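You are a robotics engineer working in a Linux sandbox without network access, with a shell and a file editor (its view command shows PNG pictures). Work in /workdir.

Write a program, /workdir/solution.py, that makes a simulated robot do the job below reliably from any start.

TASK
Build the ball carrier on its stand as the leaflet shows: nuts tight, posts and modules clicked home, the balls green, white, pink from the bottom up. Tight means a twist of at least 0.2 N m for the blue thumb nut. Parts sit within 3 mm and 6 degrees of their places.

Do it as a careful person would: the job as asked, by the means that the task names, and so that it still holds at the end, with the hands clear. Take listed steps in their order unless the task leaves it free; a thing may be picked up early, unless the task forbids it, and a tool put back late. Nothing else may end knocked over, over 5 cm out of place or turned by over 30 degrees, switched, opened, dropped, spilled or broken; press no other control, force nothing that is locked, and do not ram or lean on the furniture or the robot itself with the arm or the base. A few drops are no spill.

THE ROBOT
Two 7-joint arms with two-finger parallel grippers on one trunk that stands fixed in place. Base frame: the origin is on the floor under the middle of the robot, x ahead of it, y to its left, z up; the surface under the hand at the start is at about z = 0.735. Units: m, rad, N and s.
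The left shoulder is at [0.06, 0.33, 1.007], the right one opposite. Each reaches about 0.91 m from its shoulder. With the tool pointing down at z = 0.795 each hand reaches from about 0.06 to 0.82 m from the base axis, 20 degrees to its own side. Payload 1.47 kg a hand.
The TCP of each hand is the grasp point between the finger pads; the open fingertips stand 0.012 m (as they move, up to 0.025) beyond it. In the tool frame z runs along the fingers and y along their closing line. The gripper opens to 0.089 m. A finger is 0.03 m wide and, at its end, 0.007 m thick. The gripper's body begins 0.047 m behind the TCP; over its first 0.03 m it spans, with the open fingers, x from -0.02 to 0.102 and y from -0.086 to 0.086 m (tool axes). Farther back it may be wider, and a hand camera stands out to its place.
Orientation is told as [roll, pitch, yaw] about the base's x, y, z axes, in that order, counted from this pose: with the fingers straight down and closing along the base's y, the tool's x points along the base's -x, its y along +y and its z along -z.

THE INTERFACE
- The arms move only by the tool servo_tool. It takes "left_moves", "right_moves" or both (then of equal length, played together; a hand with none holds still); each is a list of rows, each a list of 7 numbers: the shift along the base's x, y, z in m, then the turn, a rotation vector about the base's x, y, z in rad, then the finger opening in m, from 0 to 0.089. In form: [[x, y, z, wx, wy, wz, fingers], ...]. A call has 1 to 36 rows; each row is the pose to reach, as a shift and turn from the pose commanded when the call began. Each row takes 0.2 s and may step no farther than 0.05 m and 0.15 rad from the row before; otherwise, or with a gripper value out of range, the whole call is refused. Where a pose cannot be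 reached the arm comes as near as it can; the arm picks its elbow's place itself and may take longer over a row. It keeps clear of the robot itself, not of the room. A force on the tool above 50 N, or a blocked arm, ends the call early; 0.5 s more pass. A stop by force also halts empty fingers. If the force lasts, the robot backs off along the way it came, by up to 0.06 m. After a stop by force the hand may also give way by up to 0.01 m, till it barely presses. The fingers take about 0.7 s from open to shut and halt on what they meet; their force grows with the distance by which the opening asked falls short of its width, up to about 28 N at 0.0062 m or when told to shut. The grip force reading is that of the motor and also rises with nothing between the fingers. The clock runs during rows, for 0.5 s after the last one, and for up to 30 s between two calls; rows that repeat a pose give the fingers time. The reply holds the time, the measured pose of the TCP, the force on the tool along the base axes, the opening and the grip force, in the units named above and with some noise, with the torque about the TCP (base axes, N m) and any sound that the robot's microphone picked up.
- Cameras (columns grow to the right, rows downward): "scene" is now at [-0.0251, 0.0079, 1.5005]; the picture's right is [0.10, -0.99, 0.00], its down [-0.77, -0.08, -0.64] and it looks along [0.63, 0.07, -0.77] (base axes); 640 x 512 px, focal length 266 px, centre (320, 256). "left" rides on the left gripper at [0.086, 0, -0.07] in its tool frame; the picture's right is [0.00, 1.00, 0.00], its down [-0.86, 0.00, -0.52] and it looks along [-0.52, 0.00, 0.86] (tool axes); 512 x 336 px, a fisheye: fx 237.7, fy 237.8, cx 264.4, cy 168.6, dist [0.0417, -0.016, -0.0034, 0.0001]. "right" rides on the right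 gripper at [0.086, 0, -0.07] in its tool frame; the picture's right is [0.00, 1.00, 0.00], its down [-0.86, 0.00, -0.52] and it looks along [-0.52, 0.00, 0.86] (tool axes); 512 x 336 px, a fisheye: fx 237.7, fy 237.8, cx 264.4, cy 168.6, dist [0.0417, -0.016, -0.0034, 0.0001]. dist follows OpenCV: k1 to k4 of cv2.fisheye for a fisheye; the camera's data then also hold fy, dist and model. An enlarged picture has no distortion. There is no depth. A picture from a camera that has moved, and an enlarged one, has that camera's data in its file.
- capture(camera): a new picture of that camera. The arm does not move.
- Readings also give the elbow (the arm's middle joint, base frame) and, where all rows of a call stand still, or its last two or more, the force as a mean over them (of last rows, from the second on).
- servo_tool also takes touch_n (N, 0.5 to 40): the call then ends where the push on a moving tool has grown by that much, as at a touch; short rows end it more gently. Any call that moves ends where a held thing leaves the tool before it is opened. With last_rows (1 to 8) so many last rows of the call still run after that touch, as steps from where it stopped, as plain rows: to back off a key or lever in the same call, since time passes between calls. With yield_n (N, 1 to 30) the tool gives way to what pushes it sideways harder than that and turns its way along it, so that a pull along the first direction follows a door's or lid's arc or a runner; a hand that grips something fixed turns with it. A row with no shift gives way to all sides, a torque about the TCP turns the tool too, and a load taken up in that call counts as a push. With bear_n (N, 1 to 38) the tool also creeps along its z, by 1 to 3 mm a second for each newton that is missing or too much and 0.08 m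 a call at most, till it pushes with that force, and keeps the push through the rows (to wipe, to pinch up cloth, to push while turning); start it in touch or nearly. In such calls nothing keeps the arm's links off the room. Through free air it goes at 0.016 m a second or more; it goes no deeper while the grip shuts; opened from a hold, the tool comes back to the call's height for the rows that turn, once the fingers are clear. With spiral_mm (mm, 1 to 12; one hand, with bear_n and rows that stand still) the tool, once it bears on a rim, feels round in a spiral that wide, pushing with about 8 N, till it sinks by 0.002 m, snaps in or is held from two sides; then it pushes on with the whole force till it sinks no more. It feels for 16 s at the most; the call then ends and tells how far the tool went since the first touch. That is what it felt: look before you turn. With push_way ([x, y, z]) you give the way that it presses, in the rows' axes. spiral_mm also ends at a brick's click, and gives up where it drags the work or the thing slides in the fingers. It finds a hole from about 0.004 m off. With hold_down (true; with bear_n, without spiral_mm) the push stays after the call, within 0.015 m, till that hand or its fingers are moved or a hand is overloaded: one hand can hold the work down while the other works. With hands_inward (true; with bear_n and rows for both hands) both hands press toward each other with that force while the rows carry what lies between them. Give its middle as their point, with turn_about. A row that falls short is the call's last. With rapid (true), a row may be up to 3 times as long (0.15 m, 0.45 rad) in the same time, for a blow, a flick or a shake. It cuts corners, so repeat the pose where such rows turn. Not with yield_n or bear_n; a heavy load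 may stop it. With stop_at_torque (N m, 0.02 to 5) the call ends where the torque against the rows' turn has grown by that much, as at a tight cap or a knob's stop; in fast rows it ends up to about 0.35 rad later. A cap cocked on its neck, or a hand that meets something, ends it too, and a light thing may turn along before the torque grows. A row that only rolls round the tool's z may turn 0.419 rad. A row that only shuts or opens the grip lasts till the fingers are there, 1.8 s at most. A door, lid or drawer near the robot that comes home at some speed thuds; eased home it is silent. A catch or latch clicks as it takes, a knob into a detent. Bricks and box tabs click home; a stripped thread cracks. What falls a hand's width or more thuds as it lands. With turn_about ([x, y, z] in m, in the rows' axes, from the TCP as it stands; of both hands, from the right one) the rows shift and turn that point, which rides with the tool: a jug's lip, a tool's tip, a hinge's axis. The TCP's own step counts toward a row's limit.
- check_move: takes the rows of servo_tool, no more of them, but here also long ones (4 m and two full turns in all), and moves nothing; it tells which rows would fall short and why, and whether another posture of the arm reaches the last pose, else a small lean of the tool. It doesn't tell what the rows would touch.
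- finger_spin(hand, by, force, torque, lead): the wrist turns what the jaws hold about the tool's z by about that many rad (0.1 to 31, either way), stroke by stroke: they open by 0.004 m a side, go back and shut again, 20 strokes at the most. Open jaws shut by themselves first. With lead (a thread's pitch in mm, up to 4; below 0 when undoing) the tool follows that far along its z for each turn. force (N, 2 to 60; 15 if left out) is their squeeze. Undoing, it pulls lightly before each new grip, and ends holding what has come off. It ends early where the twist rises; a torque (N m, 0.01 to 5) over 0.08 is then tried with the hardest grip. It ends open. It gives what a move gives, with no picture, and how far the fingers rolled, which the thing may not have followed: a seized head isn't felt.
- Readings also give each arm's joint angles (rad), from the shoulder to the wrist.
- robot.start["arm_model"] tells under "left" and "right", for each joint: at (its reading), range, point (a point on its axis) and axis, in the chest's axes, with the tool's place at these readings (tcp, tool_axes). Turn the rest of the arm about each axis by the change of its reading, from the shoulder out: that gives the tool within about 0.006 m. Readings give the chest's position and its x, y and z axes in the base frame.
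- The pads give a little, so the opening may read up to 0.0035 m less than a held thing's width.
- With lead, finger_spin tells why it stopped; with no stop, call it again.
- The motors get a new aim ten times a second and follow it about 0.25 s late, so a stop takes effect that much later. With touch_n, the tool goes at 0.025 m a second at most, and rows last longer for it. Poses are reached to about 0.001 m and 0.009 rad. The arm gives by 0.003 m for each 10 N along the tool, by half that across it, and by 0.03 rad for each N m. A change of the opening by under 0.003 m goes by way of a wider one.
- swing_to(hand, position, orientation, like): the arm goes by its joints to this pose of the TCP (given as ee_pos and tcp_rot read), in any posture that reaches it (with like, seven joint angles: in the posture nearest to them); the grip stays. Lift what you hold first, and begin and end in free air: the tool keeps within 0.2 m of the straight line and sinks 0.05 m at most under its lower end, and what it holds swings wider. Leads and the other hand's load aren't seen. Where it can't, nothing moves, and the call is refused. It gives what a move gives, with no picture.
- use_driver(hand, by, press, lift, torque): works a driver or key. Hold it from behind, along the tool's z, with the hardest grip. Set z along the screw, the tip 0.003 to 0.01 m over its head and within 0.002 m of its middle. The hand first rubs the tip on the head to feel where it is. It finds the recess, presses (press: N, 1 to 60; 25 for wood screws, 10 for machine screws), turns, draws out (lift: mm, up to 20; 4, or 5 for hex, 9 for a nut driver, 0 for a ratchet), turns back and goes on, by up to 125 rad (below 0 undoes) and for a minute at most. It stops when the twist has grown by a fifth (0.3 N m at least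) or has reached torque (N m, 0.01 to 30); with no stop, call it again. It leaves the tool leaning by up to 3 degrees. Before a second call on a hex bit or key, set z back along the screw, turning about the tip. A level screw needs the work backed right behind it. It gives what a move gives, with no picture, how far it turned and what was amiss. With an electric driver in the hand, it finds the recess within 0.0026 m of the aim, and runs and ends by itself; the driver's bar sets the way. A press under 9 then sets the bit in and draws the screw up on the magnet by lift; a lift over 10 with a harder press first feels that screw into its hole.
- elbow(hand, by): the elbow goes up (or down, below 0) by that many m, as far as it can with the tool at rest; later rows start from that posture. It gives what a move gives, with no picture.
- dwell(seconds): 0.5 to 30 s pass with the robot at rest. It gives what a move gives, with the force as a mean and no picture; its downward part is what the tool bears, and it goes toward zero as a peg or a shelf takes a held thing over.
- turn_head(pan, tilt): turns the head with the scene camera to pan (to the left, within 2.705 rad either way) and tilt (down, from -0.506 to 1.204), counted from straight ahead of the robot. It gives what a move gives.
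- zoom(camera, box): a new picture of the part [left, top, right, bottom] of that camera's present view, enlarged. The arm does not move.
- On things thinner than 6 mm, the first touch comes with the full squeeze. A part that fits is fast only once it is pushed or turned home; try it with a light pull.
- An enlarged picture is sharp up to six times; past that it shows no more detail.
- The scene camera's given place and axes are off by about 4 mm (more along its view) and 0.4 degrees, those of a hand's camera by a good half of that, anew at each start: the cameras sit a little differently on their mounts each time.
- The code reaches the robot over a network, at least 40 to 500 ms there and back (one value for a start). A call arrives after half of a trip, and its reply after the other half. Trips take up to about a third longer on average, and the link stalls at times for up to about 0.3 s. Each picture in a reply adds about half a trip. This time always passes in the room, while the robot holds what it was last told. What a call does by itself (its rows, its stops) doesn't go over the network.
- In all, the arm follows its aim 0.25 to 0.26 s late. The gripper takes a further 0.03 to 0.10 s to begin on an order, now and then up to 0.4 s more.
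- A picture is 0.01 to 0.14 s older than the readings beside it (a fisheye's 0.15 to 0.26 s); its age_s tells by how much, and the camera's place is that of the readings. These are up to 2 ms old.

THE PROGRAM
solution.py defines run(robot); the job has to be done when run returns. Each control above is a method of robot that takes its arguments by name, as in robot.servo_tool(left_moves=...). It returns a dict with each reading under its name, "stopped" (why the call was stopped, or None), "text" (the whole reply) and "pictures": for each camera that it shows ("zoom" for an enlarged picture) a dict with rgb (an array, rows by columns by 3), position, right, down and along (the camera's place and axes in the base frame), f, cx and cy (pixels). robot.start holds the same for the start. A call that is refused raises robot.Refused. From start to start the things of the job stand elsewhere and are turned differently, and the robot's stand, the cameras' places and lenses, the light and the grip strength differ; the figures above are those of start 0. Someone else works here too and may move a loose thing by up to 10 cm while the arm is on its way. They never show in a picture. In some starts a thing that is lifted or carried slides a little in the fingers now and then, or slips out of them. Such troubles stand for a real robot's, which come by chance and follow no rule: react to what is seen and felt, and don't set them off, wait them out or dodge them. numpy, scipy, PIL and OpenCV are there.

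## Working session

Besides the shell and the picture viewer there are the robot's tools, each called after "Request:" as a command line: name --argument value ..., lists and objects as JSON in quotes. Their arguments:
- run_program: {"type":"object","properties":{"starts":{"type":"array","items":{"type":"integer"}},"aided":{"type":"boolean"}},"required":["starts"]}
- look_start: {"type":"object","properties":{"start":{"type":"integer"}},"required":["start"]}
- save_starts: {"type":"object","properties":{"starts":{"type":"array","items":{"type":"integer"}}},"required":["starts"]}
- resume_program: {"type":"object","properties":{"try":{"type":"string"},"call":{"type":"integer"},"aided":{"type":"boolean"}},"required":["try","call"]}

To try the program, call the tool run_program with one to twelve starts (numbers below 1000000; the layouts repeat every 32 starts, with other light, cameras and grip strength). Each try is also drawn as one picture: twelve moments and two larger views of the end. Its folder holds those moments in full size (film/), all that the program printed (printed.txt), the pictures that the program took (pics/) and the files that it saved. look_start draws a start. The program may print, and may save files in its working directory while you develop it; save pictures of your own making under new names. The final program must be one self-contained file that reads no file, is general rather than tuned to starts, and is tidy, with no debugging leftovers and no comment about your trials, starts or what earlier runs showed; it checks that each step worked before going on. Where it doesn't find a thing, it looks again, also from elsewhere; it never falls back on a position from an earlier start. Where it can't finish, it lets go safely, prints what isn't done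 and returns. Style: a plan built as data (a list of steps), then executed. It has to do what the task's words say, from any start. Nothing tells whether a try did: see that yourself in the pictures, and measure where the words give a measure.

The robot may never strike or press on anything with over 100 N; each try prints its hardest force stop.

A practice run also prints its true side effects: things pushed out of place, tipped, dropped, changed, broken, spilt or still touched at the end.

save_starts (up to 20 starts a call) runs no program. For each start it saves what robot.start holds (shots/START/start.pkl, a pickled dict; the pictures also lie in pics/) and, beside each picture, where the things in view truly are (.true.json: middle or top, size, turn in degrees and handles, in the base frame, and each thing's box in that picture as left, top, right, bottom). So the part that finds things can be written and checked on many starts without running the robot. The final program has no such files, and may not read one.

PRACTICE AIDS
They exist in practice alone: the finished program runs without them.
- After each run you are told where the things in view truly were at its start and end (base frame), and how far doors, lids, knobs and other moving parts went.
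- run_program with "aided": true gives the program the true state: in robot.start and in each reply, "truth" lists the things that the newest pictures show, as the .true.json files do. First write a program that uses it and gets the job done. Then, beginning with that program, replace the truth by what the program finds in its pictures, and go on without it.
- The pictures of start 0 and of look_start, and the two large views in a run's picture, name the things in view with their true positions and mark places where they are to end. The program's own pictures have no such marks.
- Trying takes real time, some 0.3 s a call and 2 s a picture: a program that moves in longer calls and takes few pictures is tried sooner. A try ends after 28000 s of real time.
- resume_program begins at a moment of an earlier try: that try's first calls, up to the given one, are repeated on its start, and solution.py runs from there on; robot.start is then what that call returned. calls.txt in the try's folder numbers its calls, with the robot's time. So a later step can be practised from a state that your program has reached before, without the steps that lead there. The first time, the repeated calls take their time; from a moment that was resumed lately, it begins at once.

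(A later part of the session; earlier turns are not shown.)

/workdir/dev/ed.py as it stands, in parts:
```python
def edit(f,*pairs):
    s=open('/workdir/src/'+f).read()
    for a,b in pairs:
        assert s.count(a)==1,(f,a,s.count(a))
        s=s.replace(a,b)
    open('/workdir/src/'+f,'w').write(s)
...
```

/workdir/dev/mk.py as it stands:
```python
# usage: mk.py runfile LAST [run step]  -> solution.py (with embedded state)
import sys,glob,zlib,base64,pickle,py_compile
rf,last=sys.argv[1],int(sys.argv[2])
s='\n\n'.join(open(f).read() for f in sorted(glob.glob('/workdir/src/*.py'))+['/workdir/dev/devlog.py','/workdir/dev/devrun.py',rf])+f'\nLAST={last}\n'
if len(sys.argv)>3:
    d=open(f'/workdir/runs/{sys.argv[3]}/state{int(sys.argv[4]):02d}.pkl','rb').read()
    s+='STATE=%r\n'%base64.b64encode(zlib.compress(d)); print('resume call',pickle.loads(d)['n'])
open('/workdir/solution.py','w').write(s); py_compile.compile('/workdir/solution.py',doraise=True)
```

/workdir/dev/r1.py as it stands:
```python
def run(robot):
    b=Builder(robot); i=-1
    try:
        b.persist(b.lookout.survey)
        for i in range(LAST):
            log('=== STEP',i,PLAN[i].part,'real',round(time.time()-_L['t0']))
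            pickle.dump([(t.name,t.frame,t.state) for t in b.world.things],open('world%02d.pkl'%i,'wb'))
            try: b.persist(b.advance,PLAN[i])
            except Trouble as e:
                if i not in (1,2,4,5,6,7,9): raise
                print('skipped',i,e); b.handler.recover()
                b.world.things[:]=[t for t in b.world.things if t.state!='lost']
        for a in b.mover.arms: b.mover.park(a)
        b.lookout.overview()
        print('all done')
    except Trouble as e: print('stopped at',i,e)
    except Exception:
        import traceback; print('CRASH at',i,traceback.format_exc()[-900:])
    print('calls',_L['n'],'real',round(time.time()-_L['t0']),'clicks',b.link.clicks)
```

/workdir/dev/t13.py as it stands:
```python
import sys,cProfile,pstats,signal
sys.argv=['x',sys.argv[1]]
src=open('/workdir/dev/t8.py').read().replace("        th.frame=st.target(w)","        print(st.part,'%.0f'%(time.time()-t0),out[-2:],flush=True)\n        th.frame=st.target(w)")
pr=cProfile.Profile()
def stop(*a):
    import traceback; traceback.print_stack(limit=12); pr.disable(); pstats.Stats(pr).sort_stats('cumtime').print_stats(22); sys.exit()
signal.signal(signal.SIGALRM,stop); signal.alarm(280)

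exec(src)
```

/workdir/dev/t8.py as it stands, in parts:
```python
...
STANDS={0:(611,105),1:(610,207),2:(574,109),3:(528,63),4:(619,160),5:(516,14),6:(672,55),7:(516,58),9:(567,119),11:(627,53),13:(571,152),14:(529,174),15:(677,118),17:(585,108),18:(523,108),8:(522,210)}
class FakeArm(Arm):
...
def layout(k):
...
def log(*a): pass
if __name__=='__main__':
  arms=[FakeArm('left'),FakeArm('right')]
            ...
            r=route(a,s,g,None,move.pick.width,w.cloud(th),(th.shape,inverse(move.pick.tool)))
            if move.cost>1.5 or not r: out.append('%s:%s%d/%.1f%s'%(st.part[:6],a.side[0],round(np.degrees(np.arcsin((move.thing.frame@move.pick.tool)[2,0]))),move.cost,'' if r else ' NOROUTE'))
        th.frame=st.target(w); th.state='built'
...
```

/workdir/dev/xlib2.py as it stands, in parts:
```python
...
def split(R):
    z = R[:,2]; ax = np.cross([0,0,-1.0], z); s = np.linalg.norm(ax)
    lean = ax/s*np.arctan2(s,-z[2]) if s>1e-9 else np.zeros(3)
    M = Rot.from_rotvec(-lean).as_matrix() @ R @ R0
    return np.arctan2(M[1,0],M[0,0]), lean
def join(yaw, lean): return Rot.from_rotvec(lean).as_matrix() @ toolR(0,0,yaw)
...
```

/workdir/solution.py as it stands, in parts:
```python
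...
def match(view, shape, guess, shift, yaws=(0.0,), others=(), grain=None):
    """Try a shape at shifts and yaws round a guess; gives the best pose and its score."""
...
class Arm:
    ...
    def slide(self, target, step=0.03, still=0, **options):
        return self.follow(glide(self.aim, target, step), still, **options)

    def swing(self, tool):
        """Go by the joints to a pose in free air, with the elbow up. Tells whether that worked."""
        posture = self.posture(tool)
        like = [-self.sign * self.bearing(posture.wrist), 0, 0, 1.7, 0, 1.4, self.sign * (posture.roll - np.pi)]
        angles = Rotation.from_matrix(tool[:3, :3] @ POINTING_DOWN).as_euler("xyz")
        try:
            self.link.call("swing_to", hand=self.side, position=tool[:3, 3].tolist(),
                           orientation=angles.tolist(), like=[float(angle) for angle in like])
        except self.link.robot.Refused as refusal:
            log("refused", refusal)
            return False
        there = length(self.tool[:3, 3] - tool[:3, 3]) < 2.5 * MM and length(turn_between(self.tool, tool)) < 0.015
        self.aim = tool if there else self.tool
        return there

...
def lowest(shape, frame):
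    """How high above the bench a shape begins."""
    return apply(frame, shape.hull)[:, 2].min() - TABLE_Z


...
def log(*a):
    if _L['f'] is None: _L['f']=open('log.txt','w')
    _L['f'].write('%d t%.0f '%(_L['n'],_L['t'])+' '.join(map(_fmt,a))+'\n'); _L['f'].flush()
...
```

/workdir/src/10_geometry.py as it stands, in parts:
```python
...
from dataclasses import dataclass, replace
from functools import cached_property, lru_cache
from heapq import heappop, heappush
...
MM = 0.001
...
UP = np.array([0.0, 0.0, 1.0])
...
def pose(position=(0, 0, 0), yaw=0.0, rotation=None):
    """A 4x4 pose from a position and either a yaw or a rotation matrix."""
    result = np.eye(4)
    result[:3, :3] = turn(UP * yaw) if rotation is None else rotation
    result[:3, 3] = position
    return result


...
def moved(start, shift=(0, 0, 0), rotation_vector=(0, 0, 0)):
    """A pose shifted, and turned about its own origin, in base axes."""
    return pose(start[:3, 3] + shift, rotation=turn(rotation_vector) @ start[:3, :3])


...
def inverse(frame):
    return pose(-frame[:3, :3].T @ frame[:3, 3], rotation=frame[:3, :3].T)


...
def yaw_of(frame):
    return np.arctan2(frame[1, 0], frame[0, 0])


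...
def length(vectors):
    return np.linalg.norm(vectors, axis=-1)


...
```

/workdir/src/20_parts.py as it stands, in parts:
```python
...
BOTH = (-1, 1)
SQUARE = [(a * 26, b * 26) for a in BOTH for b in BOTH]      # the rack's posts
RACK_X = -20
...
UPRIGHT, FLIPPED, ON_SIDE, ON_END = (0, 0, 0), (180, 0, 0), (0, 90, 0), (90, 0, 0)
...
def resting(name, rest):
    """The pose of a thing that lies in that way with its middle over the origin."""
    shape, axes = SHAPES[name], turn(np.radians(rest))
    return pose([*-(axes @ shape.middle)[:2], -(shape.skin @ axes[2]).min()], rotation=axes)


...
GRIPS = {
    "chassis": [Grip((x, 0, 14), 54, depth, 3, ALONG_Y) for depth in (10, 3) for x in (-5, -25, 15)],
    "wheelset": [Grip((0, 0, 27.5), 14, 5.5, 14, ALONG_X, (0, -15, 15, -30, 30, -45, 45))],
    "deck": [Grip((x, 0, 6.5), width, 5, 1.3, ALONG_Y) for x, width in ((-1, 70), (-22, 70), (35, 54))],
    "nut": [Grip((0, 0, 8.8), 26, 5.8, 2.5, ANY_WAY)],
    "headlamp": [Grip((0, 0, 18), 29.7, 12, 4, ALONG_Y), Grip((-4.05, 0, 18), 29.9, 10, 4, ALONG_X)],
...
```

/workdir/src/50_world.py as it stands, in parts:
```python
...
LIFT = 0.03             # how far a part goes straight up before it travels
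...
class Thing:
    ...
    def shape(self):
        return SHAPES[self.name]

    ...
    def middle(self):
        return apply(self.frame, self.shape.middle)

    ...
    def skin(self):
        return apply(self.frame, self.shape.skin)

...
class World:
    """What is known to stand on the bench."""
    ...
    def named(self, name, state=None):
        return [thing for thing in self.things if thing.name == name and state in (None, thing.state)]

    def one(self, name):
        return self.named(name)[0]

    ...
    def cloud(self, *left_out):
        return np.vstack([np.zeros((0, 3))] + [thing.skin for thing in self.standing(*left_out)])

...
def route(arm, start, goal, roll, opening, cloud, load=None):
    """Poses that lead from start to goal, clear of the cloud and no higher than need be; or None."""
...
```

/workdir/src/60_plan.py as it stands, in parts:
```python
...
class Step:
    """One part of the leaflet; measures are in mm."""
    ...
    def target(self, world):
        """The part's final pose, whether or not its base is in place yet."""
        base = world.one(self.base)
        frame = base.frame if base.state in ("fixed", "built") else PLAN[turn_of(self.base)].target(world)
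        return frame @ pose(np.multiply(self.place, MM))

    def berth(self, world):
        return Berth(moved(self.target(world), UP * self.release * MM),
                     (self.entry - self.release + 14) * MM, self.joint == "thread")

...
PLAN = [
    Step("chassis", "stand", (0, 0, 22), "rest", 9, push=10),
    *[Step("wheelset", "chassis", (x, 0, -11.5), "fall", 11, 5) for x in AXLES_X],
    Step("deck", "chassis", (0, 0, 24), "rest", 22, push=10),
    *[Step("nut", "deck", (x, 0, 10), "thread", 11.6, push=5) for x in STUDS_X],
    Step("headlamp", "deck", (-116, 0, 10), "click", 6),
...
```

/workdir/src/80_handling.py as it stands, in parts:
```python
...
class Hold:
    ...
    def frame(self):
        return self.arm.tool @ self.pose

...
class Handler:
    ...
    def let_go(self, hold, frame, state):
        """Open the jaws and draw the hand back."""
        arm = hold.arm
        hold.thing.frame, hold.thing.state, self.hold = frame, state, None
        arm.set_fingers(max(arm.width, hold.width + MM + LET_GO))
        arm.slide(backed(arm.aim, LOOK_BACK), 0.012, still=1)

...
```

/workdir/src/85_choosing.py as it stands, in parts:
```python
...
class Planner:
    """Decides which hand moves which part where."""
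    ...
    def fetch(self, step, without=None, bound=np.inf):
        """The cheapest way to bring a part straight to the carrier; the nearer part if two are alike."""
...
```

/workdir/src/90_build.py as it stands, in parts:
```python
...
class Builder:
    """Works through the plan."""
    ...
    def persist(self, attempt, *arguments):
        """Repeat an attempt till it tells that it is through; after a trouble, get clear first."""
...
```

```bash
cd /workdir && sleep 30; cat /tmp/t8_6.txt; ps aux | grep -c "t8.py"; pkill -f t8.py; sed -i 's/signal.alarm(280)/signal.alarm(200)/' dev/t13.py;  python dev/t13.py 15 2>&1 | cut -c1-200 | tail -50 | head -42
```

```text
15 <wheelset l0/0.0 to 452,-160> <battery l0/0.2 to 592,-100> wheels:l0/1.7 <nut l20/3.1 to 512,19> receiv:r-10/2.4 post:r-20/4.4 post:r-30/13.0 [post 40s] post:r10/2.2 post:r20/5.4 <green ball r0/0.0 to 492,-60> <white ball r0/0.0 to 492,-60> <pink ball r19/2.2 to 512,-20> 106s
1
chassis 3 ['<wheelset l0/0.0 to 452,-160>', '<battery l0/0.2 to 592,-100>']
wheelset 1 ['<wheelset l0/0.0 to 452,-160>', '<battery l0/0.2 to 592,-100>']
wheelset 1 ['<battery l0/0.2 to 592,-100>', 'wheels:l0/1.7']
deck 0 ['<battery l0/0.2 to 592,-100>', 'wheels:l0/1.7']
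nut 5 ['<battery l0/0.2 to 592,-100>', 'wheels:l0/1.7']
nut 6 ['wheels:l0/1.7', '<nut l20/3.1 to 512,19>']
headlamp 2 ['wheels:l0/1.7', '<nut l20/3.1 to 512,19>']
motor 1 ['wheels:l0/1.7', '<nut l20/3.1 to 512,19>']
battery 1 ['wheels:l0/1.7', '<nut l20/3.1 to 512,19>']
receiver 1 ['<nut l20/3.1 to 512,19>', 'receiv:r-10/2.4']
post 11 ['receiv:r-10/2.4', 'post:r-20/4.4']
post 40 ['[post 11s]', 'post:r-30/13.0']
post 2 ['[post 40s]', 'post:r10/2.2']
post 5 ['post:r10/2.2', 'post:r20/5.4']
teal frame 2 ['post:r10/2.2', 'post:r20/5.4']
purple frame 2 ['post:r10/2.2', 'post:r20/5.4']
green ball 7 ['post:r20/5.4', '<green ball r0/0.0 to 492,-60>']
white ball 8 ['<green ball r0/0.0 to 492,-60>', '<white ball r0/0.0 to 492,-60>']
pink ball 10 ['<white ball r0/0.0 to 492,-60>', '<pink ball r19/2.2 to 512,-20>']
cross 1 ['<white ball r0/0.0 to 492,-60>', '<pink ball r19/2.2 to 512,-20>']
15 <wheelset l0/0.0 to 452,-160> <battery l0/0.2 to 592,-100> wheels:l0/1.7 <nut l20/3.1 to 512,19> receiv:r-10/2.4 post:r-20/4.4 [post 11s] post:r-30/13.0 [post 40s] post:r10/2.2 post:r20/5.4 <green 
```

```bash
cd /workdir && cat > dev/t14.py <<'E'
import sys,glob
exec(open('/workdir/dev/t8.py').read().split("if __name__=='__main__'")[0])
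arms=[FakeArm('left'),FakeArm('right')]
orders={'a':[(-26,-26),(-26,26),(26,-26),(26,26)],'b':[(-26,26),(26,26),(-26,-26),(26,-26)],'c':[(-26,26),(-26,-26),(26,26),(26,-26)],'d':[(26,26),(-26,26),(26,-26),(-26,-26)],'e':[(26,26),(-26,26),(-26,-26),(26,-26)]}
for o in sys.argv[1].split(','):
  PLAN[10:14]=[Step("post", "deck", (RACK_X + x, y, 10), "click", 9.5) for x, y in orders[o]]
  for k in (15,6,4,1,0,11,2,5):
    w,view=layout(k); P=Planner(w,arms); out=[]; T0=time.time()
    for i,st in enumerate(PLAN[:14]):
        move=P.fetch(st) if i>9 else None
        th=move.thing if move else w.named(st.part,'loose')[0]
        if move:
            a=move.arm; berth=st.berth(w)
            s=moved(th.frame@move.pick.tool,UP*LIFT); g=moved(berth.frame@move.place.tool,UP*berth.hover)
            r=route(a,s,g,None,move.pick.width,w.cloud(th),(th.shape,inverse(move.pick.tool)))
            out.append('%s%d/%.1f(z%d)%s'%(a.side[0],round(np.degrees(np.arcsin((move.thing.frame@move.pick.tool)[2,0]))),move.cost,GRIPS['post'][move.pick.kind[0]].middle[2],'' if r else ' NOROUTE'))
        elif i>9: out.append('NONE')
        th.frame=st.target(w); th.state='built'
    print(o,k,np.round(w.one('stand').frame[:2,3]*1e3),' '.join(out),'%.0fs'%(time.time()-T0),flush=True)
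E
(python dev/t14.py a,c > /tmp/o1.txt 2>&1 &); python dev/t14.py b,d > /tmp/o2.txt 2>&1; sleep 20; cat /tmp/o1.txt /tmp/o2.txt
```

```text
a 15 [672. 110.] r-20/4.4(z130) r-30/13.0(z130) r10/2.2(z130) r20/5.4(z130) 58s
a 6 [673.  60.] r10/2.3(z130) r20/5.3(z130) r10/0.8(z130) r20/4.4(z130) 16s
a 4 [623. 161.] l10/2.1(z130) l-20/4.2(z130) r10/1.6(z130) r20/4.9(z130) 15s
a 1 [622. 210.] l10/0.8(z130) l10/1.8(z130) l-20/4.0(z130) l20/9.6(z130) 20s
a 0 [623. 109.] r10/1.5(z130) r20/4.6(z130) r10/0.8(z130) r10/2.3(z130) 12s
a 11 [622.  61.] r10/0.8(z130) r10/2.5(z130) r0/0.6(z130) r10/0.8(z130) 7s
a 2 [572. 110.] r10/0.8(z130) r10/1.7(z130) r0/0.2(z130) r10/0.8(z130) 8s
a 5 [522.  10.] r0/0.0(z130) r0/0.0(z130) r0/0.0(z130) r0/0.0(z130) 5s
c 15 [672. 110.] r-30/8.3(z130) r-20/4.5(z130) r20/5.3(z130) r10/2.1(z130) 48s
c 6 [673.  60.] r20/5.3(z130) r10/2.3(z130) r20/4.4(z130) r10/0.8(z130) 23s
c 4 [623. 161.] l10/2.1(z130) l-20/4.2(z130) r20/4.6(z130) r10/1.6(z130) 17s
c 1 [622. 210.] l10/0.8(z130) l10/1.8(z130) l-20/4.0(z130) r-20/4.2(z130) 13s
c 0 [623. 109.] l-20/4.4(z130) r10/1.5(z130) r10/2.3(z130) r10/0.8(z130) 15s
c 11 [622.  61.] r10/2.5(z130) r10/0.8(z130) r10/0.8(z130) r0/0.6(z130) 7s
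c 2 [572. 110.] l10/1.1(z130) r10/0.8(z130) r10/0.8(z130) r0/0.2(z130) 6s
c 5 [522.  10.] r0/0.0(z130) r0/0.0(z130) r0/0.0(z130) r0/0.0(z130) 5s
b 15 [672. 110.] r-30/8.3(z130) r20/5.2(z130) r-20/4.4(z130) r10/2.1(z130) 43s
b 6 [673.  60.] r20/5.3(z130) r20/4.4(z130) r10/2.3(z130) r10/0.8(z130) 24s
b 4 [623. 161.] l10/2.1(z130) l-20/4.2(z130) r-20/4.3(z130) r10/1.6(z130) 13s
b 1 [622. 210.] l10/0.8(z130) l10/1.8(z130) l-20/4.0(z130) r-20/4.2(z130) 14s
b 0 [623. 109.] l-20/4.4(z130) r10/2.3(z130) r10/1.5(z130) r10/0.8(z130) 16s
b 11 [622.  61.] r10/2.5(z130) r10/0.8(z130) r10/0.8(z130) r0/0.6(z130) 7s
b 2 [572. 110.] l10/1.1(z130) r10/0.8(z130) r10/0.8(z130) r0/0.2(z130) 6s
b 5 [522.  10.] r0/0.0(z130) r0/0.0(z130) r0/0.0(z130) r0/0.0(z130) 6s
d 15 [672. 110.] r20/5.2(z130) r-30/12.1(z130) r10/2.2(z130) r-20/4.7(z130) 64s
d 6 [673.  60.] r-20/3.6(z130) r-20/5.8(z130) r10/0.8(z130) r10/2.4(z130) 23s
d 4 [623. 161.] l10/2.1(z130) l-20/4.2(z130) r10/1.6(z130) r-20/4.6(z130) 17s
d 1 [622. 210.] l10/0.8(z130) l10/1.9(z130) l-20/4.0(z130) l-30/7.4(z130) 20s
d 0 [623. 109.] r10/2.3(z130) r-20/4.5(z130) r10/0.8(z130) r10/1.5(z130) 16s
d 11 [622.  61.] r10/0.8(z130) r10/2.6(z130) r0/0.6(z130) r10/0.9(z130) 10s
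d 2 [572. 110.] r10/0.8(z130) r10/1.7(z130) r0/0.2(z130) r10/0.9(z130) 8s
d 5 [522.  10.] r0/0.0(z130) r0/0.0(z130) r0/0.0(z130) r0/0.0(z130) 6s
```

```bash
cd /workdir && python - <<'E'
exec(open('dev/ed.py').read())
edit('20_parts.py',("SQUARE = [(a * 26, b * 26) for a in BOTH for b in BOTH]      # the rack's posts","SQUARE = [(x, y) for y in (26, -26) for x in (-26, 26)]      # the rack's posts, the far ones first"))
open('src/90_build.py','a').write('''
    def withdraw(self):
        """Set down whatever is still held, and take both hands away."""
        handler = self.handler
        for action in (handler.recover, handler.abandon, *(partial(self.mover.park, arm) for arm in self.mover.arms)):
            try:
                action()
            except (Trouble, self.link.robot.Refused) as trouble:
                print(f"While getting clear: {trouble}.")


def run(robot):
    builder, steps = Builder(robot), list(PLAN)
    try:
        builder.persist(builder.lookout.survey)
        while steps:
            builder.persist(builder.advance, steps[0])
            steps.pop(0)
        print("The ball carrier is built.")
    except Trouble as trouble:
        print(f"Stopped, because {trouble}. Not mounted: {', '.join(step.part for step in steps)}.")
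    builder.withdraw()
''')
edit('10_geometry.py',("from functools import cached_property, lru_cache","from functools import cached_property, lru_cache, partial"))
open('src/80_handling.py','a').write('''
    def abandon(self):
        """Lower a part that could not be put back till it touches something, and leave it there."""
        hold = self.hold
        if hold:
            drop = lowest(hold.thing.shape, hold.frame) + 2 * MM
            hold.arm.slide(moved(hold.arm.aim, -UP * drop), 0.005, touch_n=3)
            self.let_go(hold, hold.frame, "lost")
''')
E
cat > dev/final.py <<'E'
# builds the final solution.py: src/*.py without the log lines
import glob,re,ast,py_compile
s='\n\n'.join(open(f).read().rstrip('\n')+'\n' for f in sorted(glob.glob('/workdir/src/*.py')))
s=''.join(l for l in s.splitlines(True) if not re.match(r'\s*log\(',l))
s=s.replace('except self.link.robot.Refused as refusal:','except self.link.robot.Refused:')
assert 'log(' not in s.replace('np.log(','')
open('/workdir/solution.py','w').write(s); py_compile.compile('/workdir/solution.py',doraise=True)
print(len(s.splitlines()),'lines; longest',max(map(len,s.splitlines())))
E
python dev/final.py; python -m pyflakes solution.py 2>&1 | head; python dev/mk.py dev/r1.py 20; python -m pyflakes solution.py 2>&1 | head
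```

```text
2330 lines; longest 132
python3.13: No module named pyflakes
python3.13: No module named pyflakes
```

```bash
cd /workdir && cat > dev/lint.py <<'E'
import ast,builtins,symtable,sys,re,collections
s=open('/workdir/solution.py').read(); t=symtable.symtable(s,'s','exec'); top={x.get_name() for x in t.get_symbols() if x.is_assigned() or x.is_imported() or x.is_namespace()}
def walk(tb):
    for x in tb.get_symbols():
        if x.is_global() and x.is_referenced() and x.get_name() not in top and not hasattr(builtins,x.get_name()): print('undefined',x.get_name(),'in',tb.get_name())
        if tb.get_type()=='function' and x.is_local() and not x.is_referenced() and not x.is_parameter() and x.get_name()!='_' and not any(x.get_name() in [y.get_name() for y in c.get_symbols()] for c in tb.get_children()): print('unused local',x.get_name(),'in',tb.get_name())
    for c in tb.get_children(): walk(c)
walk(t)
tree=ast.parse(s); words=collections.Counter(re.findall(r'[A-Za-z_]\w*',s))
defs={n.name for n in ast.walk(tree) if isinstance(n,(ast.FunctionDef,ast.ClassDef))}|top
print('used once:',[d for d in defs if words[d]==1])
known=defs|{n.attr for n in ast.walk(tree) if isinstance(n,ast.Attribute) and isinstance(n.ctx,ast.Store)}|{n.target.id for n in ast.walk(tree) if isinstance(n,ast.AnnAssign)}
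import numpy as np,cv2
from scipy.spatial.transform import Rotation
from scipy.spatial import cKDTree
lib=set().union(*map(dir,(np,np.ndarray,np.linalg,np.char,cv2,Rotation,cKDTree,dict,list,str,set,re)))
print('odd attrs:',{n.attr for n in ast.walk(tree) if isinstance(n,ast.Attribute) and n.attr not in known|lib})
E
python dev/final.py; python dev/lint.py; python dev/mk.py dev/r1.py 20
```

```text
2330 lines; longest 132
unused local axes in solid_edges
unused local struck in stencils
unused local inner in stencils
unused local outer in stencils
unused local best_yaw in peaks
unused local angle in reconstruct
unused local tip in jaws_shape
unused local knuckle in jaws_shape
unused local least in best
unused local frame in calibrate_hand
unused local points in neighbours
unused local merit in clear_spots
used once: ['run']
odd attrs: {'Refused', 'start'}
```

```bash
cd /workdir && cat > dev/t15.py <<'E'
# planner on random layouts drawn like the known ones
import sys,glob
src=open('/workdir/dev/t8.py').read()
exec(src.split("if __name__=='__main__'")[0])
real=layout; Ls={k:real(k)[0] for k in sorted(STANDS)}
pool={}
for w in Ls.values():
    s=w.one('stand').frame[:3,3]
    for t in w.things:
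        if t.state=='loose' and t.name!='post': pool.setdefault(t.name if t.shape.radius>0.06 and t.name in('chassis','deck','wheelset') else 'ball' if 'ball' in t.name else 'small',[]).append((t.middle-s,yaw_of(t.frame)))
def layout(seed):
    r=np.random.default_rng(seed); k=r.choice([0,1,2,3,4,5,6,7,9,11,13,15,17,18]); w0,v=real(k); s=w0.one('stand').frame[:3,3]
    w=World(); w.things=[t for t in w0.things if t.state=='fixed' or t.name=='post']
    for n in ['chassis','deck','wheelset','wheelset']+[st.part for st in PLAN[4:] if st.part!='post']:
        P=pool.get(n,pool['ball' if 'ball' in n else 'small']); tree=cKDTree(np.vstack([o.skin[o.skin[:,2]<0.8][:,:2] for o in w.things]))
        for i in range(3000):
            d,yaw=P[r.integers(len(P))]; p=s+d+r.normal(0,0.02,3); p[2]=0.735
            yaw=yaw+r.normal(0,0.08) if n in('chassis','deck') else r.uniform(0,6.28)
            t=Thing(n,pose(p,yaw)@resting(n,UPRIGHT))
            if min(length((p-[0.06,g*0.33,0])[:2]) for g in(1,-1))<0.8 and (p-s)[0]>-0.245 and (p-s)[1]>-0.45 and tree.query(t.skin[:,:2])[0].min()>0.016: break
        else: print('crowded',n)
        w.things.append(t)
    return w,v
exec("if 1:"+src.split("if __name__=='__main__':")[1].replace("move.cost>1.5","move.cost>6").replace("t0>10","t0>40"))
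E
nohup sh -c 'for i in $(seq 100 2 158); do timeout 400 python dev/t15.py $i || echo $i TIMEOUT; done' > /tmp/s1.txt 2>&1 &
nohup sh -c 'for i in $(seq 101 2 159); do timeout 400 python dev/t15.py $i || echo $i TIMEOUT; done' > /tmp/s2.txt 2>&1 &
sleep 75; cat /tmp/s1.txt /tmp/s2.txt
```

```text
100 <wheelset l0/0.0 to 411,630> <nut l0/0.1 to 351,30> <motor l0/0.0 to 491,-123> 36s
101 <wheelset l0/0.0 to 483,-149> <battery l0/0.0 to 423,10> <teal frame r0/0.3 to 483,-69> <green ball r10/1.6 to 483,-49> 52s
```

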